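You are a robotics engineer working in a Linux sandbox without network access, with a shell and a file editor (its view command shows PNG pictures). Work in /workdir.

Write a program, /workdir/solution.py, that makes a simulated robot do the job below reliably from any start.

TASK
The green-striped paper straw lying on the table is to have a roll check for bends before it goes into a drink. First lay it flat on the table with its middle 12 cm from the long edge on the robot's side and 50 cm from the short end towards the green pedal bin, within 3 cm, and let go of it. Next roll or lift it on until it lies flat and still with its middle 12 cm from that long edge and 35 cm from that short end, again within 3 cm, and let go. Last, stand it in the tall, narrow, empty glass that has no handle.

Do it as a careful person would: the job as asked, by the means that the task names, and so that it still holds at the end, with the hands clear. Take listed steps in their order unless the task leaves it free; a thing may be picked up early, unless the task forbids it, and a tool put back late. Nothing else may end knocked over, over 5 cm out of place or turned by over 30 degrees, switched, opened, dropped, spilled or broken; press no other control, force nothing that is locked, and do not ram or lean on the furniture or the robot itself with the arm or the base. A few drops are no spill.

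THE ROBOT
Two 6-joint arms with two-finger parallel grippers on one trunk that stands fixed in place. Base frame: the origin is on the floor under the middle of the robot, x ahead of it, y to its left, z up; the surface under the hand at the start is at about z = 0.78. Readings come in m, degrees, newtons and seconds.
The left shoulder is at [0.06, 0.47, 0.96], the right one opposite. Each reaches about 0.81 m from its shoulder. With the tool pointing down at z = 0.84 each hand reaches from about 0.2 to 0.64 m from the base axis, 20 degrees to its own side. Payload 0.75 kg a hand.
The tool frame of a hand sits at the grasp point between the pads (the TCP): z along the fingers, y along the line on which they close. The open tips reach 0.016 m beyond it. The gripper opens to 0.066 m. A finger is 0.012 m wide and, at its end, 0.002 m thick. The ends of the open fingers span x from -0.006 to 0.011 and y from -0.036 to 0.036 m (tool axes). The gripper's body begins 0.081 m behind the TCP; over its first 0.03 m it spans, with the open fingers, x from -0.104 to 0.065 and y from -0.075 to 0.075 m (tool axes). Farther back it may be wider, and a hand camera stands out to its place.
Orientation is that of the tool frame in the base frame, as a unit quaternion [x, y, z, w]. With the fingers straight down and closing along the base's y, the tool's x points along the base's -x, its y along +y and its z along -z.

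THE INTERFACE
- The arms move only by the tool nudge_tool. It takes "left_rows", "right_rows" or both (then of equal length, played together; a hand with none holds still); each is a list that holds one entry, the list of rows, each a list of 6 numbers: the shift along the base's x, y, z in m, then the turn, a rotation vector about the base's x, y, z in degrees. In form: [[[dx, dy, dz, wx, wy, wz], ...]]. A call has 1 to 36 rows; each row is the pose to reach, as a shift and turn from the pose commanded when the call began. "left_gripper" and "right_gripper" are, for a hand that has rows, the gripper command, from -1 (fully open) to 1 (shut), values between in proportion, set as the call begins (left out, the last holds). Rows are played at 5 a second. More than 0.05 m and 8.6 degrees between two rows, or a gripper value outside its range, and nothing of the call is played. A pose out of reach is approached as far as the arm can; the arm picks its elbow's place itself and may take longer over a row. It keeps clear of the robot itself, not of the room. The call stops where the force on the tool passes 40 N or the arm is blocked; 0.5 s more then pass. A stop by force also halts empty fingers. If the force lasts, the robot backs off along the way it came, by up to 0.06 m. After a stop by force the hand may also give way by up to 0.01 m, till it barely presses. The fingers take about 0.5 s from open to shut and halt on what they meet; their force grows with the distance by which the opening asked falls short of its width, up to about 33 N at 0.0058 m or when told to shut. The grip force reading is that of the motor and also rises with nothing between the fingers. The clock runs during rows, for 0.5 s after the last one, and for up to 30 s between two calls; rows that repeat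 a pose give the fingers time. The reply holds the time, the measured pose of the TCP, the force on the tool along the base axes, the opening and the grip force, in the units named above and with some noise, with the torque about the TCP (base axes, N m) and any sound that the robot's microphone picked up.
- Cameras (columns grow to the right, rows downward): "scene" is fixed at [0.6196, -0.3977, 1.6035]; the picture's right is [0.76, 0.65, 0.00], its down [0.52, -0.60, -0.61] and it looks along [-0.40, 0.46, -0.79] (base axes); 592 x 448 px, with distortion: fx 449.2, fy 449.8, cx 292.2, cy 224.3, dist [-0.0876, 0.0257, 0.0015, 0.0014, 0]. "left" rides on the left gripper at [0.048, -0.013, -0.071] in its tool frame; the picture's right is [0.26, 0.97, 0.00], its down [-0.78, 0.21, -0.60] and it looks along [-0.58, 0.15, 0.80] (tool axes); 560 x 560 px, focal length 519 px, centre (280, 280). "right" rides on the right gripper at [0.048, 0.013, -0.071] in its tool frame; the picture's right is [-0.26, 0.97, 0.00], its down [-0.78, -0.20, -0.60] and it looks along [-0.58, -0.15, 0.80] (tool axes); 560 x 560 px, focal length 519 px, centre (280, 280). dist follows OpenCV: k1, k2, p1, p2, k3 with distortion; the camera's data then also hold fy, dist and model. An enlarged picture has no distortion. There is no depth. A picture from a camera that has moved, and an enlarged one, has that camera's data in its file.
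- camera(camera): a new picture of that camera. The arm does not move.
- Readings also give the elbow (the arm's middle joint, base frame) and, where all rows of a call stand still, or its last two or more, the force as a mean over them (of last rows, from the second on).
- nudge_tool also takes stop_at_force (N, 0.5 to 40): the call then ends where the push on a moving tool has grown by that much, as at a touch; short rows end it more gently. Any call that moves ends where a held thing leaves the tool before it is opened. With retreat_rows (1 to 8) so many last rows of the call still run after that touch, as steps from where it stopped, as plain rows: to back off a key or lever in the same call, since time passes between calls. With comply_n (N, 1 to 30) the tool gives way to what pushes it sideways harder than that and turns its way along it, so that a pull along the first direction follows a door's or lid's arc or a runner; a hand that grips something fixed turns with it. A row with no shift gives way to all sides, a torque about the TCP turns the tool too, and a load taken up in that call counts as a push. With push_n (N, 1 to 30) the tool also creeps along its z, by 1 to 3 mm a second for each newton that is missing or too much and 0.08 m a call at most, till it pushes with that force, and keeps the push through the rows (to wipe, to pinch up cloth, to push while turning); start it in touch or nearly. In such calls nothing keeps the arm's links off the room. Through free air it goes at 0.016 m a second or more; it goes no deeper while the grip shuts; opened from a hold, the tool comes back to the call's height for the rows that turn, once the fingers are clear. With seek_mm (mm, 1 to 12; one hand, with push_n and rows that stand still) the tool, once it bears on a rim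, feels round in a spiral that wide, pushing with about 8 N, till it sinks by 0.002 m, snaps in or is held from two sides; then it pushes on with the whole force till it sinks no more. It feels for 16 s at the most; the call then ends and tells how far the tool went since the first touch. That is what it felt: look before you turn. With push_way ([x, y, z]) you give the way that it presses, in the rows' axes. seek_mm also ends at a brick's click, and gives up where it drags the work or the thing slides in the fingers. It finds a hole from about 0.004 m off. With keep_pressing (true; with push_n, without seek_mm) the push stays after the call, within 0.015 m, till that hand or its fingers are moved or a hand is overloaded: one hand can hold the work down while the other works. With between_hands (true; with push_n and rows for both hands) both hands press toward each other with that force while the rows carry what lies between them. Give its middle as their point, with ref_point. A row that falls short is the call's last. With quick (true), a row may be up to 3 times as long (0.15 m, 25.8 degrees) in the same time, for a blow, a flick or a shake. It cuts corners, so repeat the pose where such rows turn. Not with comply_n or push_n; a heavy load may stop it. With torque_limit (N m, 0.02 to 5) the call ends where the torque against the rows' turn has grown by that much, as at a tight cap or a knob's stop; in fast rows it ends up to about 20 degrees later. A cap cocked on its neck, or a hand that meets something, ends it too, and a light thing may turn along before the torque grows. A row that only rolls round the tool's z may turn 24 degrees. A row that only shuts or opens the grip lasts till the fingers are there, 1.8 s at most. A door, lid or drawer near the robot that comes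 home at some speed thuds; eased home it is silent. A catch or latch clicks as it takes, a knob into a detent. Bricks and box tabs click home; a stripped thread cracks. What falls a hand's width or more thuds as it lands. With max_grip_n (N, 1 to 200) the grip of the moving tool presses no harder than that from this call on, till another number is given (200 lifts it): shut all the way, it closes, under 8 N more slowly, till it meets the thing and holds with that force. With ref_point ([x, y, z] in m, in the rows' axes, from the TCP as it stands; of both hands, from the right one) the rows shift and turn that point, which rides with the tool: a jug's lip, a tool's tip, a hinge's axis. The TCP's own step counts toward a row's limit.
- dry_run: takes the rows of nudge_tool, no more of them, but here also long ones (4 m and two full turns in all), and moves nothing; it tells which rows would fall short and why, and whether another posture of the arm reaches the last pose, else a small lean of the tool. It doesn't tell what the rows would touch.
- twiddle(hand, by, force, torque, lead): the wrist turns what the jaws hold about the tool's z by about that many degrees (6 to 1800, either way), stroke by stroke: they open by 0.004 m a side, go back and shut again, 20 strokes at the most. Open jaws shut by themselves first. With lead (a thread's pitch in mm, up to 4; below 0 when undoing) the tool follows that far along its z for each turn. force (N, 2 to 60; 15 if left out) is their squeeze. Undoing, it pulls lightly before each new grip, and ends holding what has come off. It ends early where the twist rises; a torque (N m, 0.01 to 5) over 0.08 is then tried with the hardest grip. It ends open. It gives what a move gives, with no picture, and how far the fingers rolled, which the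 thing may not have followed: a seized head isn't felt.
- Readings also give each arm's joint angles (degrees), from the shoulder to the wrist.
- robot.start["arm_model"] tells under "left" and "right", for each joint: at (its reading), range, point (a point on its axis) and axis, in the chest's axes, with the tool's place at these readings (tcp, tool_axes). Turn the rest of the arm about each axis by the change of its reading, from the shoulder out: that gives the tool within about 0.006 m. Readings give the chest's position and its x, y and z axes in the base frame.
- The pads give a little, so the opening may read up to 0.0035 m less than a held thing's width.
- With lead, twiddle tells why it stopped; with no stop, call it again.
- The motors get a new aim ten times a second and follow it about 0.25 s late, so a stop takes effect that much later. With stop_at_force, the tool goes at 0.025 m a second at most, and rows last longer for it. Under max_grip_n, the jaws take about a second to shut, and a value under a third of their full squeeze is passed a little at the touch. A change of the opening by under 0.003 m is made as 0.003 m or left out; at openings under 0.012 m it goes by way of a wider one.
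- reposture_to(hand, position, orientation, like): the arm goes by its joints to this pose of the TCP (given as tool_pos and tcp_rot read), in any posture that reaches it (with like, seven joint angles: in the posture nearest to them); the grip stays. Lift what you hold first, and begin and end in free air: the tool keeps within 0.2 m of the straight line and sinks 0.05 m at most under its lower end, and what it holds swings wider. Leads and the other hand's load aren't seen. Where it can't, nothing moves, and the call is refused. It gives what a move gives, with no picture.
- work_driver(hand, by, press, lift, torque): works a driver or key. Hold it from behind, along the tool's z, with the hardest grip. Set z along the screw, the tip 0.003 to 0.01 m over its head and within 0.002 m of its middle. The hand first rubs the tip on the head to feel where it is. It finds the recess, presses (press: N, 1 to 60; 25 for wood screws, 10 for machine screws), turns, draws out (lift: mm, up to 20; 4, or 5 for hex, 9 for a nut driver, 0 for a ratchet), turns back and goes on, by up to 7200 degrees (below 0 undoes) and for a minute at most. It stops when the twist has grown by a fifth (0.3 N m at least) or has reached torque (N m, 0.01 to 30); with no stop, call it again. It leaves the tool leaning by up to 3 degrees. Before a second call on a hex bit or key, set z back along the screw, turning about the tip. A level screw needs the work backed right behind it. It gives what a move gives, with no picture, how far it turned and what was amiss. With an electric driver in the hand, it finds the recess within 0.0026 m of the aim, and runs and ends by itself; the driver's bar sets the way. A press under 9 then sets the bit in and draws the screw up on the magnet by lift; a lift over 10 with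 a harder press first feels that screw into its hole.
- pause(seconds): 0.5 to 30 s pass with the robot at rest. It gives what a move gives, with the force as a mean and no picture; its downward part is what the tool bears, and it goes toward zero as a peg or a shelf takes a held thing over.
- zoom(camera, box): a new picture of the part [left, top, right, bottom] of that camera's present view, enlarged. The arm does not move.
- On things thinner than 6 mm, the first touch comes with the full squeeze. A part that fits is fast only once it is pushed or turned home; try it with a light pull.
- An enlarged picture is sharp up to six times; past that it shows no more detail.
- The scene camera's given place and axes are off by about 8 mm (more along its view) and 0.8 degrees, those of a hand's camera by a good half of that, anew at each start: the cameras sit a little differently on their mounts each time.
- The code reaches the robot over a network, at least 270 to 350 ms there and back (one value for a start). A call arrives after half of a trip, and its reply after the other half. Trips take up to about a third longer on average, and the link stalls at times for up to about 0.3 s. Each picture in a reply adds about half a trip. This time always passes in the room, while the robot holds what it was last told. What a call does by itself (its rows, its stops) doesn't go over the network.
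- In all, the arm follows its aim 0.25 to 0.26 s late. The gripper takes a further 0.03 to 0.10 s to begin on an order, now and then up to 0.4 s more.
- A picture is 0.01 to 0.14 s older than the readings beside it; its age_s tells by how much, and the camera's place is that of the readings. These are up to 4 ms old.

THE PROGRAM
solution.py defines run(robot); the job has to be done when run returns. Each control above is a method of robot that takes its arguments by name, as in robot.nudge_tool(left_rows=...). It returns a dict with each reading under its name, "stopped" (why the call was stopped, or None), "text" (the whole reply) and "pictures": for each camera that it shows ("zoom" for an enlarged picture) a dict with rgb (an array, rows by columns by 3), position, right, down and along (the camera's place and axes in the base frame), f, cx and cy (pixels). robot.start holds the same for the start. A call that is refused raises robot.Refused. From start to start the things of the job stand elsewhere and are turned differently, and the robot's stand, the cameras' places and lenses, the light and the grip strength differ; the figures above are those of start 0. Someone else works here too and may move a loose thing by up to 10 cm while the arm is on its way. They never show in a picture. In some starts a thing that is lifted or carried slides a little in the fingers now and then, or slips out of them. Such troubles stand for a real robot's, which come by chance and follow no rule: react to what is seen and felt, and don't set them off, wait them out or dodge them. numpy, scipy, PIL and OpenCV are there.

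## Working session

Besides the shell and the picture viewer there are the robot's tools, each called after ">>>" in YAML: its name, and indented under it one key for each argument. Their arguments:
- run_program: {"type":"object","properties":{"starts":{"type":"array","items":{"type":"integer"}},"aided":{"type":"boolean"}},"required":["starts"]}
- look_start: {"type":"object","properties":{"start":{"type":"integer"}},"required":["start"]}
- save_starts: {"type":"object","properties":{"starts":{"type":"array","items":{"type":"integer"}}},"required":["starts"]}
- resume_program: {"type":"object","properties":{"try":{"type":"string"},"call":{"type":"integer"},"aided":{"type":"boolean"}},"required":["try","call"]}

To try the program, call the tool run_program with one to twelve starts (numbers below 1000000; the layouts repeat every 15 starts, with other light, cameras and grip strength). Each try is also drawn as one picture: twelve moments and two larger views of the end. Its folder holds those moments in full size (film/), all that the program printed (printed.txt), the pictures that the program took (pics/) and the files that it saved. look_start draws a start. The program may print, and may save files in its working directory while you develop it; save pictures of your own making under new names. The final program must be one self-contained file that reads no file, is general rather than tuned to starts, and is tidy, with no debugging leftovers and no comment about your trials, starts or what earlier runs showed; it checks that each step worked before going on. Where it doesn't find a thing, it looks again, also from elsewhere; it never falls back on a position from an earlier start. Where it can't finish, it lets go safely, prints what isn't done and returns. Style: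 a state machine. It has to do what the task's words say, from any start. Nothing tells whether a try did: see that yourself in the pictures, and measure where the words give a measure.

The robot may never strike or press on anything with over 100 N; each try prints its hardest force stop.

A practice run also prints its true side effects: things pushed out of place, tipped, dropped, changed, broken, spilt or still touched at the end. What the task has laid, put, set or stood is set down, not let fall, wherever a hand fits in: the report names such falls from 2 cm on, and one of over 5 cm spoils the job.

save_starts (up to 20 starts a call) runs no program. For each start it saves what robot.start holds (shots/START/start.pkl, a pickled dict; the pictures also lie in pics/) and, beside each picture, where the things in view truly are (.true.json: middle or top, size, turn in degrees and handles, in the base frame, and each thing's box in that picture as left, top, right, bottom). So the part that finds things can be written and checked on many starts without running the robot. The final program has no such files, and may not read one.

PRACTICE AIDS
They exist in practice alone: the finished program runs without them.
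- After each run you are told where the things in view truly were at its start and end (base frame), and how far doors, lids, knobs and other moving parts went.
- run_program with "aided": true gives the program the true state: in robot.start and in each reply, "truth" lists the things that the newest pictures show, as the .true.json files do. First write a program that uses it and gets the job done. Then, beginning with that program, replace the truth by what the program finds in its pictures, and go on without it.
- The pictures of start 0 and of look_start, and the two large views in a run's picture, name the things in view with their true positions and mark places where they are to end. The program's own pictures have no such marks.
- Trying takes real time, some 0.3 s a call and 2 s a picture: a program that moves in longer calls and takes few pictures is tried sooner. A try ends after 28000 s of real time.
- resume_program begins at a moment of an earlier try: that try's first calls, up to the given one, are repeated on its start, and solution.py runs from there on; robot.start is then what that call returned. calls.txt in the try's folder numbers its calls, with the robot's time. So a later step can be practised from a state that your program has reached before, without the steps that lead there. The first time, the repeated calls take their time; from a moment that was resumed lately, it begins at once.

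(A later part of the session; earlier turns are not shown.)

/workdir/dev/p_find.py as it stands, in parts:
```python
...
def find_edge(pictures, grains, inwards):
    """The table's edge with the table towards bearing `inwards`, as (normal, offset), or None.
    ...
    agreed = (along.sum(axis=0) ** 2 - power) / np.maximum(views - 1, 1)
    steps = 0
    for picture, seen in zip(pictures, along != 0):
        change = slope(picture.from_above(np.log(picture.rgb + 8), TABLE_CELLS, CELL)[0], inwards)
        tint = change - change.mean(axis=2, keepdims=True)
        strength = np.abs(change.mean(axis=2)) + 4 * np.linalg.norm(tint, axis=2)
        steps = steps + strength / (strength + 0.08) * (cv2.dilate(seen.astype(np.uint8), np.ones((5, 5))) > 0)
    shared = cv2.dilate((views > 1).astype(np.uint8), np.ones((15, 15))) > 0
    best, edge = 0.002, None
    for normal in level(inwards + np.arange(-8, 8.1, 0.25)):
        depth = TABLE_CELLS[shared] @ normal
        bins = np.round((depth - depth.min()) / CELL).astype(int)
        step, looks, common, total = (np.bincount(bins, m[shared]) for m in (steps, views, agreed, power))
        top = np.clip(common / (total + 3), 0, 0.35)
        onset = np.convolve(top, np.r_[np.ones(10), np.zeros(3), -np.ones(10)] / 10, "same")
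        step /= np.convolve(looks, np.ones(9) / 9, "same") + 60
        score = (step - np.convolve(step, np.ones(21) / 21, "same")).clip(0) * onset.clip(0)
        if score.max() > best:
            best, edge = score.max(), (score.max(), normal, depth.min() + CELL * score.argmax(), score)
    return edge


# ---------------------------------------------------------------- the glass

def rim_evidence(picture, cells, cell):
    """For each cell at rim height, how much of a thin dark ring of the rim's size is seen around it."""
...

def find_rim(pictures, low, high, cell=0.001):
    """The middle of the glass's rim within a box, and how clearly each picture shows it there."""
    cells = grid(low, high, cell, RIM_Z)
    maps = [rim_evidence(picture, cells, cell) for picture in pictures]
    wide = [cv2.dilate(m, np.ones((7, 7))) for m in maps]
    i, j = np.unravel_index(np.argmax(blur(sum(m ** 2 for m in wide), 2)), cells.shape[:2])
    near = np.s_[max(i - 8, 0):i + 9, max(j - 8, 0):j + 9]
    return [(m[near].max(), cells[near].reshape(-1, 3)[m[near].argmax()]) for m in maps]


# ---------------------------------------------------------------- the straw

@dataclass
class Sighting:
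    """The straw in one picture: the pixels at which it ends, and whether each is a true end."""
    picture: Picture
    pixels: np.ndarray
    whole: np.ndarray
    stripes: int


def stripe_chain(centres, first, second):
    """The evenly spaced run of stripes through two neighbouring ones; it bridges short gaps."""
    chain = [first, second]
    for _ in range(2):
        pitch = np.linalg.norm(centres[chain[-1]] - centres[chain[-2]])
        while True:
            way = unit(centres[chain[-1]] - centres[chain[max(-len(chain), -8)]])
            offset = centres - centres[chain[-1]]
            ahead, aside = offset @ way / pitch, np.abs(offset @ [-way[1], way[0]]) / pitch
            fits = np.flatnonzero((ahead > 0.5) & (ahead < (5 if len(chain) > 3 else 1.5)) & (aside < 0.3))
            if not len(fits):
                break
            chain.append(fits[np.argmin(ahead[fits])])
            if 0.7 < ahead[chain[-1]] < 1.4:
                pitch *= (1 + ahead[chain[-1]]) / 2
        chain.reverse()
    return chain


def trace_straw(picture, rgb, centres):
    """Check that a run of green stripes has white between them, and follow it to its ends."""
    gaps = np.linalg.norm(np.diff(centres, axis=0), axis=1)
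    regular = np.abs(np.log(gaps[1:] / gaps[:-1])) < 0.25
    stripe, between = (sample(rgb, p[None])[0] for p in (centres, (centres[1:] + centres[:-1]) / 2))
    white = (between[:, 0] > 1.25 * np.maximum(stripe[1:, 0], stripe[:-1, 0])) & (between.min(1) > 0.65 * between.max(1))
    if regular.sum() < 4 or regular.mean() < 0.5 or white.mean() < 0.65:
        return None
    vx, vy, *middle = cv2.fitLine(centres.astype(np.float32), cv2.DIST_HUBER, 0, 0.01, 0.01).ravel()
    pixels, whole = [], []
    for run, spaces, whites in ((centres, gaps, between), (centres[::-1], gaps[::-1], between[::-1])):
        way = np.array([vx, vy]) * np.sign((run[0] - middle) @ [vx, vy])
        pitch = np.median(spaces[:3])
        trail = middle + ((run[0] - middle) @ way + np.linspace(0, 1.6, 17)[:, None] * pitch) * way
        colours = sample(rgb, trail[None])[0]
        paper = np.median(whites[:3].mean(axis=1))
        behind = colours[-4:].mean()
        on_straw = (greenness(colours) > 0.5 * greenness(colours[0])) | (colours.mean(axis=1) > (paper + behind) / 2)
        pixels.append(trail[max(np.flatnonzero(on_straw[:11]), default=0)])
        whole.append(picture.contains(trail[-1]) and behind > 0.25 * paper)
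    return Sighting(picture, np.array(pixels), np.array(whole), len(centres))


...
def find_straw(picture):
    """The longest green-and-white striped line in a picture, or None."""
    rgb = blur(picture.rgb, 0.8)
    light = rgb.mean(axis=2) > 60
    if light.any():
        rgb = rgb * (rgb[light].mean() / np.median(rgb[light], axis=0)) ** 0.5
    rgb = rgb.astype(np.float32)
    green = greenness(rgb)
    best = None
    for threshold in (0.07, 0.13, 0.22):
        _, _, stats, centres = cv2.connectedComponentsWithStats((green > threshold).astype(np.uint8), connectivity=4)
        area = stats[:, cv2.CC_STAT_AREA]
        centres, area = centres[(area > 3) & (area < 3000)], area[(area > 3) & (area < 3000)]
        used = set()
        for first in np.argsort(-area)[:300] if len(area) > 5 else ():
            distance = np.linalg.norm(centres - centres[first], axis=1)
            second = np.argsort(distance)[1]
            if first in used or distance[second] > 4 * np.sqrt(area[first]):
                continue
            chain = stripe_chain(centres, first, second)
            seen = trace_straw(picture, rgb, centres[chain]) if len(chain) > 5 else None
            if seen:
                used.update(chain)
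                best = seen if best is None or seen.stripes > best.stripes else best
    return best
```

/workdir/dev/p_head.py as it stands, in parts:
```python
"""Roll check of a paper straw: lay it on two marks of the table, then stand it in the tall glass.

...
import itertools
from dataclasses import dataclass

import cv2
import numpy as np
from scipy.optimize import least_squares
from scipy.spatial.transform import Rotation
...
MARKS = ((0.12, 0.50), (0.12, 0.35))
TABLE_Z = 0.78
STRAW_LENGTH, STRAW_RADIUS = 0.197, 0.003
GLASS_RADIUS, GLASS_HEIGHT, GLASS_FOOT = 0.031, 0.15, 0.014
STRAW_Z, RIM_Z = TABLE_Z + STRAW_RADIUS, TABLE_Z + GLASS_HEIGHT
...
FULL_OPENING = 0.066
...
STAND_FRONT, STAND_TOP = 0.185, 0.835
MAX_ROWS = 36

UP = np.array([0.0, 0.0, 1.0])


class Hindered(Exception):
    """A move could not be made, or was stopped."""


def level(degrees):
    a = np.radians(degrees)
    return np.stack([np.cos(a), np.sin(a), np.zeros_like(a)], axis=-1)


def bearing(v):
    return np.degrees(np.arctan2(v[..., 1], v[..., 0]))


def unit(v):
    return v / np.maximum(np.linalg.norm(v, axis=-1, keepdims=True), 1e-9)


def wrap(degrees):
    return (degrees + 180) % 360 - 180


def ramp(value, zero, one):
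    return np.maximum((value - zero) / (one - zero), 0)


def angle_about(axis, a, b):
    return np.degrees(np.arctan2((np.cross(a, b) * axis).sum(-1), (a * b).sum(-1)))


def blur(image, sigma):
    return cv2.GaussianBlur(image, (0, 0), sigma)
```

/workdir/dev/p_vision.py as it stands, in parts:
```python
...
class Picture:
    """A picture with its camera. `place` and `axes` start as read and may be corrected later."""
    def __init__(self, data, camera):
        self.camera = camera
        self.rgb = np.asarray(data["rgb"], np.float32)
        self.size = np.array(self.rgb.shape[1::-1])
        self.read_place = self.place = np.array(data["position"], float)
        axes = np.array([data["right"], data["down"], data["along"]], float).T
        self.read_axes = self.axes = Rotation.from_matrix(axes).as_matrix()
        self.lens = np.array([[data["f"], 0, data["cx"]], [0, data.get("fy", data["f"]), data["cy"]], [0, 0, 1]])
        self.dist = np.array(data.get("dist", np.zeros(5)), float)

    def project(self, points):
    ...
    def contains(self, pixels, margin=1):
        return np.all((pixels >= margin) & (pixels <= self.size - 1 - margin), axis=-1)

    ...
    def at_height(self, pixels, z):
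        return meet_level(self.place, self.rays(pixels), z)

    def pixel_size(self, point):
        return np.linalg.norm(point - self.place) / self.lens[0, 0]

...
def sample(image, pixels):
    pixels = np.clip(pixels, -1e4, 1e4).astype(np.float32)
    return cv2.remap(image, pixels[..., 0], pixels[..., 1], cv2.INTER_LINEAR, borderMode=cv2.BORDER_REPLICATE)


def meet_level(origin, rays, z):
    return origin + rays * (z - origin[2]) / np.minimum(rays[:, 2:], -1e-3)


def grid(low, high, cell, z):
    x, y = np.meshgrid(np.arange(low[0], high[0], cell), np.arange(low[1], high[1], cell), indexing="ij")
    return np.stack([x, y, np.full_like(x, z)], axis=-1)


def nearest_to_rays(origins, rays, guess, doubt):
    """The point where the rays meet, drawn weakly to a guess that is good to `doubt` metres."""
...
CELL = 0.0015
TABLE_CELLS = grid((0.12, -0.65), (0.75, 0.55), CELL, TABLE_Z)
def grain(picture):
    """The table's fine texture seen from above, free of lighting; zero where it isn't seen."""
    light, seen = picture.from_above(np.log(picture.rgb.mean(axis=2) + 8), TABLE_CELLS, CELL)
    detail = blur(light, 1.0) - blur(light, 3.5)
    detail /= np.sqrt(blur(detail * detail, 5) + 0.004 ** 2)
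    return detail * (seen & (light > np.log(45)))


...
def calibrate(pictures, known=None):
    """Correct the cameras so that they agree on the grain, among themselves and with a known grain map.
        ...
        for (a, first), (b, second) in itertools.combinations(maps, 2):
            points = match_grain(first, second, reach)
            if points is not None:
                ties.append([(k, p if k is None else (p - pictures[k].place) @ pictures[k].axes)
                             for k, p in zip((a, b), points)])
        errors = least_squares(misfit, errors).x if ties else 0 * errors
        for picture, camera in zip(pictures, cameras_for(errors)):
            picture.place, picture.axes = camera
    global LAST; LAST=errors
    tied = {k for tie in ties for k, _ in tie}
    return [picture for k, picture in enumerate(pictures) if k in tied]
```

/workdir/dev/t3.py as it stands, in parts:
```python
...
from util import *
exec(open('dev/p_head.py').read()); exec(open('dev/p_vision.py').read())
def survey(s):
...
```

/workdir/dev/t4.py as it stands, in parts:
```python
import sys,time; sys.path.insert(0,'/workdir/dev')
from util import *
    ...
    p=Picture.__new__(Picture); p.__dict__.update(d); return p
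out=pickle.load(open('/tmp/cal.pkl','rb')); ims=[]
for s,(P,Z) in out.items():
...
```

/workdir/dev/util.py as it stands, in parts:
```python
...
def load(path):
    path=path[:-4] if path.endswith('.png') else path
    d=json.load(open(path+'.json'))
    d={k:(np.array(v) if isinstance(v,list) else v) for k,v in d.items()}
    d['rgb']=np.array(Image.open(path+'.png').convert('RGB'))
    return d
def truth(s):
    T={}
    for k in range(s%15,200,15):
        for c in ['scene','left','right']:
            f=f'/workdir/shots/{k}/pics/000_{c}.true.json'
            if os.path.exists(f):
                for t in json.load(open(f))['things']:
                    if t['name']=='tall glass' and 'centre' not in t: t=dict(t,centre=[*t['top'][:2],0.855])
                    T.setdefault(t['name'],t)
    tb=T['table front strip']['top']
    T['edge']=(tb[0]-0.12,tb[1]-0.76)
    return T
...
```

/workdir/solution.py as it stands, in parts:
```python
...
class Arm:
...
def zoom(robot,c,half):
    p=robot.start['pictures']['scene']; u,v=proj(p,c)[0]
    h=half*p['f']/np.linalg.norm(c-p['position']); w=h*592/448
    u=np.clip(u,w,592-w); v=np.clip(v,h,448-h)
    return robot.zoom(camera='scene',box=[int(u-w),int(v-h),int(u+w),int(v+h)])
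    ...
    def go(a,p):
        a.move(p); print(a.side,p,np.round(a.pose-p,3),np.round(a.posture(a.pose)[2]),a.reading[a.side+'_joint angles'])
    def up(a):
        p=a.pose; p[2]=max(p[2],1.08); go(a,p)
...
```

```bash
cd /workdir; python3 - <<'EOF'
s=open('dev/p_vision.py').read()
s=s.replace("    global LAST; LAST=errors\n","")
s=s.replace('''        self.camera = camera
''','''        self.camera = camera
''')
open('dev/p_vision.py','w').write(s)
s=open('dev/p_find.py').read()
s=s.replace("best, edge = score.max(), (score.max(), normal, depth.min() + CELL * score.argmax(), score)","best, edge = score.max(), (normal, depth.min() + CELL * score.argmax())")
s=s.replace("best, edge = 0.002, None","best, edge = 0.015, None")
s=s.replace('''# ---------------------------------------------------------------- the glass
''','''class Table:
    """The table's top, measured from the near long edge and from the short end on the robot's right."""

    def __init__(self, long_edge, short_end):
        self.normals = np.array([long_edge[0], short_end[0]])
        self.offsets = np.array([long_edge[1], short_end[1]])

    def point(self, from_edge, from_end):
        return np.append(np.linalg.solve(self.normals[:, :2], self.offsets + [from_edge, from_end]), STRAW_Z)

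    def measure(self, points):
        return points @ self.normals.T - self.offsets


# ---------------------------------------------------------------- the glass
''')
a=s.index('def find_rim'); b=s.index('# ---------------------------------------------------------------- the straw')
s=s[:a]+'''def find_rim(pictures, middle, reach, needed=1):
    """The middle of the rim within `reach` of a point, if so many pictures show it there, else None.

    The ring is sought at the tall glass's height and width, so pictures from two sides agree on no
    other vessel.
    """
    cell = 0.001
    cells = grid(middle[:2] - reach, middle[:2] + reach, cell, RIM_Z)
    maps = [rim_evidence(picture, cells, cell) for picture in pictures]
    votes = blur(sum(cv2.dilate(m, np.ones((9, 9))) ** 2 for m in maps), 2)
    i, j = np.unravel_index(votes.argmax(), votes.shape)
    near = np.s_[max(i - 12, 0):i + 13, max(j - 12, 0):j + 13]
    places, rays = [], []
    for picture, evidence in zip(pictures, maps):
        if evidence[near].max() > 0.45:
            places.append(picture.place)
            rays.append(unit(cells[near].reshape(-1, 3)[evidence[near].argmax()] - picture.place))
    return nearest_to_rays(places, rays, cells[i, j], [1, 1, 0.003]) if len(rays) >= needed else None


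'''+s[b:]
s=s.replace("regular.sum() < 4","regular.sum() < 3").replace("if len(area) > 5 else","if len(area) > 4 else").replace("if len(chain) > 5 else None","if len(chain) > 4 else None")
s+='''@dataclass
class Straw:
    ends: np.ndarray
    misfit: float = 0.0
    doubt: float = 0.0

    @property
    def middle(self):
        return self.ends.mean(axis=0)

    @property
    def way(self):
        return unit(self.ends[1] - self.ends[0])


def fit_straw(sightings, guess, doubt, pinch=None):
    """The straw that best explains the sightings, given a guess at its ends and a point it is held by."""
    rays = [s.picture.rays(s.pixels) for s in sightings]

    def errors(ends):
        middle, way = ends.mean(axis=0), unit(ends[1] - ends[0])
        aside, beyond = [], []
        for seen, ray in zip(sightings, rays):
            start, slant = seen.picture.place - middle, ray @ way
            along = (start @ way - (ray @ start) * slant) / (1 - slant ** 2 + 1e-6)
            over = (along * np.sign(along - along.mean()) - STRAW_LENGTH / 2) * np.sqrt(1 - slant ** 2 + 1e-6) / 0.003
            aside.append(unit(np.cross(ray, way)) @ start / 0.002)
            beyond.append(np.where(over > 0, over, seen.whole * over / np.sqrt(1 + over ** 2 / 9)))
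        return np.ravel(aside), np.ravel(beyond)

    def misfit(flat):
        ends = flat.reshape(2, 3)
        span = ends[1] - ends[0]
        held = [] if pinch is None else np.cross(pinch - ends[0], unit(span)) / 0.004
        return np.concatenate([*errors(ends), held, ((ends - guess) / doubt).ravel(),
                               [(np.linalg.norm(span) - STRAW_LENGTH) / 0.001]])

    fit = least_squares(misfit, np.ravel(guess), x_scale=0.01)
    ends = fit.x.reshape(2, 3)
    aside, beyond = errors(ends)
    spread = np.sqrt(np.diag(np.linalg.inv(fit.jac.T @ fit.jac)).max())
    return Straw(ends, max(np.abs(aside).max(initial=0) * 0.002, beyond.max(initial=0) * 0.003), spread)


def lying_straw(sightings, guess=None):
    """The straw on the understanding that it lies flat on the table."""
    doubt = 0.02
    if guess is None:
        best = max(sightings, key=lambda s: s.stripes)
        order = np.argsort(~best.whole)
        start, towards = best.picture.at_height(best.pixels[order], STRAW_Z)
        guess, doubt = np.array([start, start + STRAW_LENGTH * unit(towards - start)]), 0.1
    return fit_straw(sightings, guess, [doubt, doubt, 0.0005])


# ---------------------------------------------------------------- other things on the table

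VOXEL = 0.01
CLUTTER_LOW, CLUTTER_HIGH = np.array([0.15, -0.6, TABLE_Z]), np.array([0.85, 0.65, TABLE_Z + 0.3])


def clutter_distance(pictures, table):
    """For each voxel, how far it is from things that stand on the table.

    A voxel may be filled if some picture shows a colour there that isn't the table's, and none
    looks through it at the table. Dark parts, such as the arms, tell nothing either way.
    """
    voxels = np.stack([grid(CLUTTER_LOW, CLUTTER_HIGH, VOXEL, z)
                       for z in np.arange(CLUTTER_LOW[2], CLUTTER_HIGH[2], VOXEL)], axis=2)
    flat = voxels.reshape(len(voxels), -1, 3)
    strip = np.array([[table.point(u, v) for u in np.arange(0.02, 0.26, 0.02)] for v in np.arange(0.05, 0.9, 0.02)])
    filled, empty = np.zeros((2, *flat.shape[:2]), bool)
    for picture in pictures:
        colour = np.log(blur(picture.rgb, 1.0) + 8)
        on_strip = picture.project(strip)
        plain = sample(colour, on_strip)[picture.contains(on_strip)]
        if len(plain) < 20:
            continue
        colour -= np.median(plain[plain.mean(axis=1) >= np.median(plain.mean(axis=1))], axis=0)
        light, tint = colour.mean(axis=2), np.ptp(colour, axis=2)
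        disc = np.ones((int(0.011 / picture.pixel_size(strip.mean(axis=(0, 1)))) | 1,) * 2)
        foreign = cv2.morphologyEx(((tint > 0.35) | (light > 0.35)).astype(np.uint8), cv2.MORPH_OPEN, disc)
        foreign = cv2.dilate(foreign, disc).astype(np.float32)
        pixels = picture.project(flat)
        below = meet_level(picture.place, (flat - picture.place).reshape(-1, 3), TABLE_Z).reshape(flat.shape)
        tells = picture.contains(pixels) & (table.measure(below).min(axis=-1) > 0.015)
        marked = sample(foreign, pixels) > 0
        filled |= tells & marked
        empty |= tells & ~marked & (sample(light, pixels) > -0.8)
    heights = voxels[..., 2] - TABLE_Z
    things = (filled & ~empty).reshape(heights.shape) & (heights > 0.025) & (heights < 0.185)
    things = np.logical_or.accumulate(things[..., ::-1], axis=2)[..., ::-1]
    return distance_transform_edt(~things) * VOXEL if things.any() else np.ones(things.shape)


'''
open('dev/p_find.py','w').write(s)
s=open('dev/p_head.py').read()
s=s.replace("from scipy.optimize","from scipy.ndimage import distance_transform_edt, map_coordinates\nfrom scipy.optimize").replace("from dataclasses import dataclass\n","from dataclasses import dataclass\nfrom enum import Enum, auto\n")
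s=s.replace("MAX_ROWS = 36\n","""MAX_ROWS = 36

# How the job is done.
PINCH = np.array([0.0025, 0.0, 0.013])    # where the straw lies between the pads, in tool axes
GRIP_FORCE = 7
PICK_OPENING = 0.044
HOVER = 0.07                              # back along the fingers, for a last look before a pick
CARRY_HEIGHT = 0.03
TRAVEL_Z = TABLE_Z + 0.25                 # clears the glass and the other things
RIM_CLEARANCE = 0.045                     # of the straw's lower end while it is aimed at the glass
MARK_TOLERANCE = 0.02
""")
open('dev/p_head.py','w').write(s)
EOF
cat > dev/p_arm.py <<'EOF'
# ---------------------------------------------------------------- arms
# A pose is [x, y, z, heading, tilt]. The fingers always close along a level line; heading is the
# way that the hand camera faces, and tilt leans the fingers from straight down towards it (degrees).

def axes_of(pose):
    """The tool's x, y and z axes, as the columns of a matrix, for any array of poses."""
    pose = np.asarray(pose, float)
    ahead, side = level(pose[..., 3]), level(pose[..., 3] + 90)
    tilt = np.radians(pose[..., 4:5])
    x = -np.cos(tilt) * ahead - np.sin(tilt) * UP
    z = np.sin(tilt) * ahead - np.cos(tilt) * UP
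    return np.stack([x, side, z], axis=-1)


def pinching(point, heading, tilt):
    """The poses that have the pads at a point."""
    *xyz, heading, tilt = np.broadcast_arrays(*np.moveaxis(point, -1, 0), heading, tilt)
    pose = np.stack([*xyz, heading, tilt], axis=-1).astype(float)
    return shifted(pose, -axes_of(pose) @ PINCH)


def shifted(pose, shift):
    return np.concatenate([pose[..., :3] + shift, pose[..., 3:]], axis=-1)


def backed(pose, distance):
    return shifted(pose, -distance * axes_of(pose)[..., 2])


def line(start, end, count):
    return np.linspace(np.asarray(start, float), np.asarray(end, float), count, axis=-2)


class Arm:
    """One arm: what it can reach, and moves that are reckoned from where it really is."""

    def __init__(self, robot, side):
        self.robot, self.side, self.reading = robot, side, robot.start
        model = robot.start["arm_model"][side]
        chain = np.array([model["point"][k] for k in (1, 3, 5)] + [model["tcp"]])
        self.shoulder = chain[0] + robot.start["chest position"]
        self.upper, self.fore, self.hand = np.linalg.norm(np.diff(chain, axis=0), axis=1)
        outwards = np.sign(self.shoulder[1])
        self.watch = np.array([*(self.shoulder + [0.23, -0.02 * outwards, 0.12]), -60 * outwards, 10])

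    @property
    def position(self):
        return np.array(self.reading[self.side + "_tool_pos"], float)

    @property
    def axes(self):
        return Rotation.from_quat(self.reading[self.side + "_tcp_rot"]).as_matrix()

    @property
    def pose(self):
        _, y, z = self.axes.T
        heading = bearing(y) - 90
        return np.array([*self.position, heading, np.degrees(np.arctan2(z @ level(heading), -z[2]))])

    @property
    def pinch(self):
        return self.position + self.axes @ PINCH

    @property
    def holds_straw(self):
        return 0.0025 < self.reading[self.side + "_gripper_width"] < 0.009

    def posture(self, poses):
        """Elbow, wrist, the wrist's three angles and the distance from shoulder to wrist."""
        axes = axes_of(poses)
        wrist = poses[..., :3] - self.hand * axes[..., 2]
        out = wrist - self.shoulder
        span = np.linalg.norm(out, axis=-1)
        cosine = (self.upper ** 2 + span ** 2 - self.fore ** 2) / (2 * self.upper * span)
        rise = (np.arcsin(out[..., 2] / span) + np.arccos(np.clip(cosine, -1, 1)))[..., None]
        elbow = self.shoulder + self.upper * (np.cos(rise) * level(bearing(out)) + np.sin(rise) * UP)
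        forearm = unit(wrist - elbow)
        hinge = unit(np.cross(forearm, axes[..., 2]))
        angles = np.stack([angle_about(forearm, level(bearing(out) + 90), hinge),
                           angle_about(hinge, forearm, axes[..., 2]),
                           angle_about(axes[..., 2], hinge, axes[..., 1])], axis=-1)
        return elbow, wrist, angles, span

    def strain(self, poses):
        """0 where the arm is at ease; 1 and more where it is near a limit or its wrist is straight."""
        _, _, angles, span = self.posture(poses)
        roll, bend, spin = np.moveaxis(np.abs(angles), -1, 0)
        full = self.upper + self.fore
        return np.max([ramp(span, full - 0.09, full - 0.02), ramp(span, 0.28, 0.2), ramp(roll, 100, 150),
                       ramp(bend, 40, 18), ramp(bend, 100, 118), ramp(spin, 130, 162)], axis=0)

    def raised(self, pose, z=TRAVEL_Z):
        """A pose taken up to a height, and drawn in towards the shoulder as far as that needs."""
        pose = shifted(pose, max(z - pose[2], 0) * UP)
        out = self.posture(pose)[1] - self.shoulder
        room = np.sqrt(max((self.upper + self.fore - 0.05) ** 2 - out[2] ** 2, 0.04))
        return shifted(pose, -max(np.hypot(*out[:2]) - room, 0) * level(bearing(out)))

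    def can_follow(self, way):
        strain = self.strain(way)
        return np.abs(np.diff(self.posture(way)[2], axis=0)).max() < 45 and strain.max() < max(1.2, strain[0] + 0.1)

    def way(self, start, end):
        """The straight way between two poses, turning the way round that the wrist allows, or None."""
        ways = (line(start, [*end[:3], start[3] + turn, end[4]], 25) for turn in both_turns(start[3], end[3]))
        return next((way for way in ways if self.can_follow(way)), None)

    def call(self, rows, opening=None):
        options = {self.side + "_rows": [np.asarray(rows, float).tolist()], "max_grip_n": GRIP_FORCE}
        if opening is not None:
            options[self.side + "_gripper"] = float(1 - 2 * opening / FULL_OPENING)
        self.reading = self.robot.nudge_tool(**options)
        if self.reading["stopped"]:
            raise Hindered(self.reading["stopped"])

    def follow(self, way, gently=False, opening=None):
        """Go along a way that begins about where the tool is."""
        step, turn = (0.018, 5) if gently else (0.035, 7)
        steps = np.diff(way, axis=0)
        progress = np.append(0, np.cumsum(np.maximum(np.linalg.norm(steps[:, :3], axis=1) / step,
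                                                     np.linalg.norm(steps[:, 3:], axis=1) / turn) + 1e-6))
        count = int(progress[-1] + np.linalg.norm(way[0, :3] - self.position) / step) + 1
        poses = np.column_stack([np.interp(np.linspace(0, progress[-1], count + 1), progress, c) for c in way.T])
        for first in range(0, count, MAX_ROWS):
            part = poses[first:first + MAX_ROWS + 1]
            fade = np.linspace(1, 0, len(part))[1:, None]
            askew = Rotation.from_matrix(self.axes @ axes_of(part[0]).T).as_rotvec()
            shifts = part[1:, :3] + fade * (self.position - part[0, :3]) - self.position
            turns = Rotation.from_rotvec(fade * askew) * Rotation.from_matrix(axes_of(part[1:]) @ self.axes.T)
            self.call(np.hstack([shifts, turns.as_rotvec(degrees=True)]), opening)

    def move(self, goal, gently=False, opening=None):
        way = self.way(self.pose, goal)
        if way is None:
            raise Hindered(f"the {self.side} arm has no straight way to {np.round(goal, 3)}")
        self.follow(way, gently, opening)

    def settle(self, goal, tolerance):
        """Soft joints leave the tool short of its aim: go on asking until it is there."""
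        for _ in range(4):
            if np.linalg.norm(goal[:3] - self.position) < tolerance:
                return
            self.move(goal, gently=True)

    def travel(self, goal, opening=None):
        """Take the empty hand to a high pose, over the top of everything."""
        if self.position[2] < TRAVEL_Z - 0.03:
            self.move(self.raised(self.pose))
        if self.way(self.pose, goal) is None:
            self.move(np.array([*self.watch[:3], 0, 0]))
        if np.abs(goal[:3] - self.position).max() > 0.02 or np.abs(wrap(goal - self.pose)[3:]).max() > 5:
            self.move(goal, opening=opening)

    def touch_down(self, goal):
        """Lower the fingertips until the table stops them, then ease off. True if that was at its height."""
        self.move(shifted(goal, 0.002 * UP), gently=True)
        lag = 0.0
        for _ in range(8):
            before = self.position[2]
            self.call([[0, 0, -0.004, 0, 0, 0]])
            sunk = before - self.position[2]
            lag = max(lag + 0.004 - sunk, 0)
            if sunk < 0.001 and lag > (0.006 if self.position[2] < goal[2] + 0.005 else 0.012):
                self.call([[0, 0, lag - 0.003, 0, 0, 0]])
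                return self.position[2] < goal[2] + 0.01
        return False

    def grip(self, opening):
        self.call(np.zeros((4, 6)), opening)


def both_turns(start, end):
    short = wrap(end - start)
    return short, short - np.copysign(360, short)


EOF
cat > dev/p_plan.py <<'EOF'
# ---------------------------------------------------------------- planning

FINGERS = np.array([(x * wide, y * apart, z) for x in (-1, 1) for y in (-1, 0, 1)
                    for z, wide, apart in ((0.016, 0.008, 0.026), (-0.02, 0.016, 0.04), (-0.05, 0.022, 0.053))])
HOUSING = np.array([*itertools.product((-0.035, 0.035), np.linspace(-0.075, 0.075, 5), (-0.081, -0.115)),
                    *itertools.product((-0.104, -0.07), (-0.03, 0.03), (-0.081, -0.13)),
                    *itertools.product((0.065,), (-0.03, 0, 0.03), (-0.06, -0.11))])
LINK_RADIUS = 0.045
HEADINGS = np.arange(0.0, 360.0, 15.0)
TILTS = np.arange(-30.0, 41.0, 10.0)
OFFSETS = np.array([-0.072, -0.06, -0.03, 0.0, 0.03, 0.06, 0.072])
NEVER = 1000.0


@dataclass
class Plan:
    """A pick and what follows it. The straw's middle lies `offset` ahead of the pads."""
    arm: Arm
    offset: float
    pick: np.ndarray
    way: np.ndarray
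    target: np.ndarray


def holding(middle, heading, tilt, offset):
    """The poses that hold a level straw."""
    return pinching(middle - np.asarray(offset)[..., None] * level(heading), heading, tilt)


def upright_tilt(tilt, offset):
    """The tilt at which the longer part of the straw points down."""
    return tilt - 90 * np.sign(offset)


def straw_in_tool(tilt, offset):
    """The ends of a straw that was picked up level, in tool axes."""
    ahead = axes_of([0, 0, 0, 0, tilt]).T @ level(0.0)
    return PINCH + (offset + np.array([[-0.5], [0.5]]) * STRAW_LENGTH) * ahead


class Planner:
    """Chooses hand, grip and the straw's turn, with an eye on the steps that are still to come."""

    def __init__(self, arms, table, rim, clutter):
        self.arms, self.table, self.rim, self.clutter = arms, table, rim, clutter

    def spot(self, step):
        """Where to lay the straw for a mark: a little aside if the glass crowds it."""
        mark = self.table.point(*MARKS[step])
        away = (mark - self.rim) * [1, 1, 0]
        return mark + unit(away) * np.clip(0.075 - np.linalg.norm(away), 0, 0.014)

    def from_glass(self, points):
        aside = np.linalg.norm((points - self.rim)[..., :2], axis=-1) - GLASS_RADIUS
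        return np.hypot(aside.clip(0), (points[..., 2] - RIM_Z).clip(0))

    def from_clutter(self, points):
        index = np.moveaxis((points - CLUTTER_LOW) / VOXEL, -1, 0)
        return map_coordinates(self.clutter, index, order=1, mode="nearest")

    def pose_cost(self, arm, poses):
        """How awkward or crowded the poses are for the arm and its hand."""
        elbow, wrist, _, _ = arm.posture(poses)
        turned = np.swapaxes(axes_of(poses), -1, -2)
        fingers, housing = (poses[..., None, :3] + points @ turned for points in (FINGERS, HOUSING))
        links = np.concatenate([line(backed(poses, 0.14)[..., :3], wrist, 2), line(wrist, elbow, 6)], axis=-2)

        def gap(distance):
            return np.min([distance(fingers).min(-1), distance(housing).min(-1),
                           distance(links).min(-1) - LINK_RADIUS], axis=0)

        glass = gap(self.from_glass)
        stand = gap(lambda p: np.hypot((p[..., 0] - STAND_FRONT).clip(0), (p[..., 2] - STAND_TOP).clip(0)))
        table = housing[..., 2].min(-1) - TABLE_Z
        tight = np.stack([arm.strain(poses), ramp(glass, 0.05, 0.012), ramp(stand, 0.04, 0.015), ramp(table, 0.04, 0.02)])
        return (tight ** 2).sum(0) + NEVER * (tight.max(0) > 1) + 3 * ramp(gap(self.from_clutter), 0.04, 0) ** 2

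    def straw_cost(self, ends):
        points = line(ends[..., 0, :], ends[..., 1, :], 15)
        glass = ramp(self.from_glass(points).min(-1), 0.04, 0.012)
        return glass ** 2 + NEVER * (glass > 1) + 2 * ramp(self.from_clutter(points).min(-1), 0.03, 0) ** 2

    def hold_costs(self, middle, headings):
        """The cost of holding the lying straw, by arm, heading, tilt and offset."""
        heading, tilt, offset = np.meshgrid(headings, TILTS, OFFSETS, indexing="ij")
        poses = holding(middle, heading, tilt, offset)
        habit = 0.25 * (tilt / 30) ** 2 + 0.1 * (offset / 0.07) ** 2
        return np.array([np.maximum(self.pose_cost(arm, poses), self.pose_cost(arm, backed(poses, HOVER))) + habit
                         for arm in self.arms])

    def lay_costs(self, middle):
        ends = middle + level(HEADINGS)[:, None] * np.array([[-0.5], [0.5]]) * STRAW_LENGTH
        return self.hold_costs(middle, HEADINGS) + self.straw_cost(ends)[:, None, None]

    def over_glass(self, heading, tilt, offset, z):
        """The poses that hold the straw upright with its lower end at height z on the glass's axis."""
        point = self.rim + (z - self.rim[2] + STRAW_LENGTH / 2 + np.abs(offset))[..., None] * UP
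        return pinching(point, heading, upright_tilt(tilt, offset))

    def stand_costs(self):
        heading, tilt, offset = np.meshgrid(HEADINGS, TILTS, OFFSETS, indexing="ij")
        poses = np.array([self.over_glass(heading, tilt, offset, z)
                          for z in np.linspace(TABLE_Z + GLASS_FOOT, RIM_Z + RIM_CLEARANCE, 6)])
        poses = np.concatenate([poses, backed(poses[:1], HOVER)])
        return np.array([self.pose_cost(arm, poses).max(0) for arm in self.arms]) + NEVER * (np.abs(offset) < 0.05)

    def outlook(self, middle, next_costs):
        """The cost of ending a step at `middle`, counting the best way to go on from there."""
        lay = self.lay_costs(middle)
        onward = (self.hold_costs(middle, HEADINGS) + next_costs.min(axis=1, keepdims=True)).min(axis=(0, 2, 3))
        onward = np.minimum(onward, np.roll(onward, len(HEADINGS) // 2))
        return lay + np.minimum(onward, 10)[:, None, None]

    def plan(self, straw, step):
        """The best plan for a step; failing that, one that lays the straw in a handier place; or None."""
        costs = self.stand_costs()
        for later in reversed(range(step, len(MARKS))):
            costs = self.outlook(self.spot(later), costs)
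        plan = self.best_plan(straw, costs, self.spot(step) if step < len(MARKS) else None)
        for spot in ((0.15, 0.45), (0.15, 0.62), (0.2, 0.12)):
            if plan is None:
                middle = self.table.point(*spot)
                plan = self.best_plan(straw, self.outlook(middle, costs), middle, limit=10)
        return plan

    def best_plan(self, straw, end_costs, target, limit=NEVER):
        headings = bearing(straw.way) + np.array([0, 180])
        turns = np.abs(wrap(HEADINGS - headings[:, None]))[..., None, None]
        costs = self.hold_costs(straw.middle, headings)[:, :, None] + end_costs[:, None] + 0.002 * turns
        best, best_cost = None, limit
        for flat in np.argsort(costs, axis=None)[:400]:
            index = np.unravel_index(flat, costs.shape)
            if costs[index] >= best_cost:
                break
            arm, start, end, tilt, offset = (v[k] for v, k in zip((self.arms, headings, HEADINGS, TILTS, OFFSETS), index))
            pick = holding(straw.middle, start, tilt, offset)
            for way in self.ways(arm, straw.middle, pick, end, offset, target):
                cost = costs[index] + self.way_cost(arm, pick, way, offset)
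                if cost < best_cost:
                    best, best_cost = Plan(arm, offset, pick, way, target), cost
        return best

    def ways(self, arm, middle, pick, heading, offset, target):
        """Ways for the hand from a pick: low over the table to a target, or up and over the glass."""
        lifted = shifted(pick, CARRY_HEIGHT * UP)
        for turn in both_turns(pick[3], heading):
            if target is None:
                high = arm.raised(pick, RIM_Z + 0.13)
                over = self.over_glass(pick[3] + turn, pick[4], offset, RIM_Z + RIM_CLEARANCE)
                yield np.vstack([line(lifted, high, 10), line(high, over, 25)[1:]])
                continue
            progress = np.linspace(0, 1, 25)
            for early, late in ((0, 1), (0.5, 1), (0, 0.5)):
                turned = pick[3] + turn * np.clip((progress - early) / (late - early), 0, 1)
                yield holding(line(middle, target, 25) + CARRY_HEIGHT * UP, turned, pick[4], offset)

    def way_cost(self, arm, pick, way, offset):
        if not arm.can_follow(way):
            return NEVER
        hover = backed(pick, HOVER)
        ends = way[:, None, :3] + straw_in_tool(pick[4], offset) @ np.swapaxes(axes_of(way), -1, -2)
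        coming = self.pose_cost(arm, line(hover, arm.raised(hover), 6))
        carrying = self.pose_cost(arm, way) + self.straw_cost(ends)
        return 0.5 * (coming.max() + carrying.max()) + 0.001 * abs(way[-1, 3] - way[0, 3]) + NEVER * (
            max(coming.max(), carrying.max()) >= NEVER)

    def viewpoints(self, arm, busy):
        """Poses from which `arm` sees the glass's rim and stays clear of the busy arm, the best first."""
        heading, distance, z = np.meshgrid(np.arange(0.0, 360.0, 10.0), [0.27, 0.33, 0.4], [1.05, 1.1], indexing="ij")
        tilt = np.degrees(np.arctan2(distance + 0.07, z + 0.04 - RIM_Z - 0.02)) - 36
        poses = pinching(self.rim - distance[..., None] * level(heading) + (z - RIM_Z)[..., None] * UP, heading, tilt)
        poses = poses.reshape(-1, 5)
        elbow, wrist, _, _ = busy.posture(busy.pose)
        other = np.vstack([line(busy.position, wrist, 5), line(wrist, elbow, 5)])
        own = line(poses[:, :3], arm.posture(poses)[1], 5)
        apart = np.linalg.norm(own[:, :, None] - other, axis=-1).min(axis=(1, 2))
        costs = self.pose_cost(arm, poses) + ramp(apart, 0.32, 0.2) ** 2 + NEVER * (apart < 0.2) + distance.ravel()
        chosen = []
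        for k in np.argsort(costs):
            if costs[k] < NEVER and all(abs(wrap(poses[k, 3] - p[3])) >= 30 for p in chosen):
                chosen.append(poses[k])
        return chosen


EOF
cat > dev/p_job.py <<'EOF'
# ---------------------------------------------------------------- looking

class Eyes:
    """Takes pictures and gives them corrected cameras."""

    def __init__(self, robot):
        self.robot = robot
        self.reference = Picture(robot.start["pictures"]["scene"], "scene")
        self.table_grain = None

    def take(self, camera):
        return Picture(self.robot.camera(camera=camera)["pictures"][camera], camera)

    def hands(self, *arms):
        """Pictures from hand cameras; those that can't be tied to the table are left out."""
        return [tied for arm in arms for tied in calibrate([self.take(arm.side)], self.table_grain)]

    def scene(self, point=None, reach=None):
        """The scene picture, or the part within `reach` of a point, enlarged."""
        if point is None:
            picture = self.take("scene")
        else:
            size = self.reference.size
            half = size * min(reach / self.reference.pixel_size(point) / size[1], 0.5)
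            middle = np.clip(self.reference.project(point), half, size - half)
            box = [int(v) for v in (*(middle - half), *(middle + half))]
            picture = Picture(self.robot.zoom(camera="scene", box=box)["pictures"]["zoom"], "scene")
        picture.place, picture.axes = self.reference.place, self.reference.axes
        return picture


def sightings_in(pictures):
    return [seen for seen in map(find_straw, pictures) if seen]


# ---------------------------------------------------------------- the job

class State(Enum):
    SURVEY = auto()
    LOOK = auto()
    PICK = auto()
    LAY = auto()
    STAND = auto()
    RECOVER = auto()
    GIVE_UP = auto()
    END = auto()


STEPS = ("lay the straw 50 cm from the short end", "lay the straw 35 cm from the short end",
         "stand the straw in the glass")

# Poses that show the strip of table in front of the robot and its corner; a second set looks from elsewhere.
SURVEYS = ({"right": ([0.33, -0.22, 1.08, 90, -15], [0.30, -0.42, 1.10, 90, -22], [0.42, -0.40, 1.10, -80, -15]),
            "left": ([0.33, 0.13, 1.06, -90, 0], [0.38, 0.27, 1.06, -70, -15])},
           {"right": ([0.36, -0.28, 1.06, -90, 0], [0.27, -0.50, 1.10, 70, -20], [0.45, -0.25, 1.06, 20, 0]),
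            "left": ([0.28, 0.20, 1.08, -100, -10], [0.42, 0.30, 1.08, 10, 0])})


class Job:
    def __init__(self, robot):
        self.robot, self.eyes = robot, Eyes(robot)
        self.arms = [Arm(robot, side) for side in ("left", "right")]
        self.survey_pictures = [Picture(robot.start["pictures"][arm.side], arm.side) for arm in self.arms]
        self.table = self.rim = self.straw = self.planner = self.plan = self.held = None
        self.expected = None      # where the straw should be found next
        self.released = False     # it was just set down for the present step
        self.step = self.surveys = self.misses = 0

    def run(self):
        actions = {State.SURVEY: self.survey, State.LOOK: self.look, State.PICK: self.pick, State.LAY: self.lay,
                   State.STAND: self.stand, State.RECOVER: self.recover, State.GIVE_UP: self.give_up}
        state = State.SURVEY
        for count in itertools.count():
            if state is State.END:
                return
            if count > 60:
                state = State.GIVE_UP
            try:
                state = actions[state]()
            except (Hindered, self.robot.Refused) as trouble:
                print(f"{state.name}: {trouble}")
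                state = State.RECOVER

    def tour(self, poses):
        """Pictures from a set of survey poses."""
        self.stand_by()
        for arm in self.arms:
            for pose in poses[arm.side]:
                arm.travel(np.array(pose, float))
                yield self.eyes.take(arm.side)
            arm.travel(arm.watch)

    def stand_by(self):
        for arm in sorted(self.arms, key=lambda a: a.position[2]):
            arm.travel(arm.watch, opening=FULL_OPENING)

    def survey(self):
        """Calibrate the cameras, then find the table's edges and the glass."""
        if self.surveys > len(SURVEYS):
            print("The table's corner or the glass could not be found.")
            return State.GIVE_UP
        self.surveys += 1
        self.survey_pictures += self.tour(SURVEYS[(self.surveys - 1) % len(SURVEYS)])
        self.eyes.reference = self.eyes.take("scene")
        pictures = calibrate([self.eyes.reference] + self.survey_pictures)
        if self.eyes.reference not in pictures or len(pictures) < 4:
            return State.SURVEY
        grains = np.array([grain(picture) for picture in pictures])
        edges = [find_edge(pictures, grains, inwards) for inwards in (0, 90)]
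        if None in edges or abs(edges[0][0] @ edges[1][0]) > 0.05:
            return State.SURVEY
        table = Table(*edges)
        self.rim = find_rim(pictures, table.point(0.2, 0.45), np.array([0.25, 0.5]), needed=2)
        if self.rim is None:
            return State.SURVEY
        on_top = table.measure(TABLE_CELLS).min(axis=-1) > 0
        self.eyes.table_grain = (on_top * grains.sum(axis=0) / np.maximum((grains != 0).sum(axis=0), 1)).astype(np.float32)
        self.table, self.expected = table, table.point(0.16, 0.58)
        return State.LOOK

    def look(self):
        """With the hands clear, see how things lie, check the last step and plan the next."""
        self.stand_by()
        pictures = [self.eyes.scene(), *self.eyes.hands(*self.arms)]
        rim = find_rim([self.eyes.scene(self.rim, 0.16), *pictures], self.rim, 0.16)
        self.straw = self.search_straw(pictures[1:]) if rim is not None else None
        if self.straw is None:
            self.misses += 1
            print(f"The {'glass' if rim is None else 'straw'} was not found.")
            return State.GIVE_UP if self.misses > 2 else State.LOOK if rim is not None else State.SURVEY
        self.rim, self.expected, self.misses = rim, self.straw.middle, 0
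        self.planner = Planner(self.arms, self.table, rim, clutter_distance(pictures, self.table))
        released, self.released = self.released, False
        if self.is_in_glass(self.straw):
            if self.step < len(MARKS):
                return State.GIVE_UP
            print("Done: the straw stands in the glass.")
            return State.END
        if released and self.step < len(MARKS):
            place = self.table.measure(self.straw.middle)
            if np.linalg.norm(place - MARKS[self.step]) < MARK_TOLERANCE and self.is_flat(self.straw):
                print(f"Done: the straw lies {place[0] * 100:.1f} cm from the edge, {place[1] * 100:.1f} cm from the end.")
                self.step += 1
        self.plan = self.planner.plan(self.straw, self.step)
        if self.plan is None:
            self.misses += 1
            print("No hand can take the straw as it lies.")
            return State.GIVE_UP
        return State.PICK

    def search_straw(self, pictures):
        """Look where the straw is expected, then all over the table, then with the hands from other sides."""
        sightings = sightings_in(pictures)
        tiles = [self.table.point(u, v) for u in (0.15, 0.45) for v in (0.55, 0.25, 0.85)]
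        views = itertools.chain((self.eyes.scene(point, 0.17) for point in [self.expected, *tiles]),
                                (tied for poses in SURVEYS for picture in self.tour(poses)
                                 for tied in calibrate([picture], self.eyes.table_grain)))
        for picture in views:
            sightings += sightings_in([picture])
            straw = self.explain(sightings)
            if straw:
                self.stand_by()
                return straw
        return None

    def explain(self, sightings):
        """The straw, if the sightings pin it down: flat on the table, in the glass or lying on something."""
        if not sightings:
            return None
        flat = lying_straw(sightings)
        fits = [flat]
        if len({tuple(s.picture.place) for s in sightings}) > 1:
            upright = self.rim + np.array([[GLASS_FOOT], [GLASS_FOOT + STRAW_LENGTH]]) * UP - GLASS_HEIGHT * UP
            fits += [fit_straw(sightings, guess, 0.1) for guess in (upright, flat.ends)]
        sure = sum(s.stripes for s in sightings) > 18
        return next((fit for fit in fits if sure and fit.misfit < 0.007 and fit.doubt < 0.008), None)

    def is_flat(self, straw):
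        return np.abs(straw.ends[:, 2] - STRAW_Z).max() < 0.008

    def is_in_glass(self, straw):
        low, high = sorted(straw.ends, key=lambda end: end[2])
        if high[2] < RIM_Z or low[2] > RIM_Z - 0.015:
            return False
        at_rim = low + (high - low) * (RIM_Z - low[2]) / (high[2] - low[2])
        return max(np.linalg.norm((point - self.rim)[:2]) for point in (low, at_rim)) < GLASS_RADIUS + 0.004

    def pick(self):
        """Come down on the straw, correcting by the hand's camera, and take it."""
        arm, pick, straw = self.plan.arm, self.plan.pick, self.straw
        arm.travel(arm.raised(backed(pick, HOVER)), opening=PICK_OPENING)
        arm.move(backed(pick, HOVER), opening=PICK_OPENING)
        sightings = sightings_in(self.eyes.hands(arm) or [self.eyes.take(arm.side)])
        straw = lying_straw(sightings, straw.ends) if sightings else None
        if straw is None or np.linalg.norm(straw.ends - self.straw.ends, axis=1).max() > 0.02:
            print("The straw is not where it was.")
            return State.LOOK
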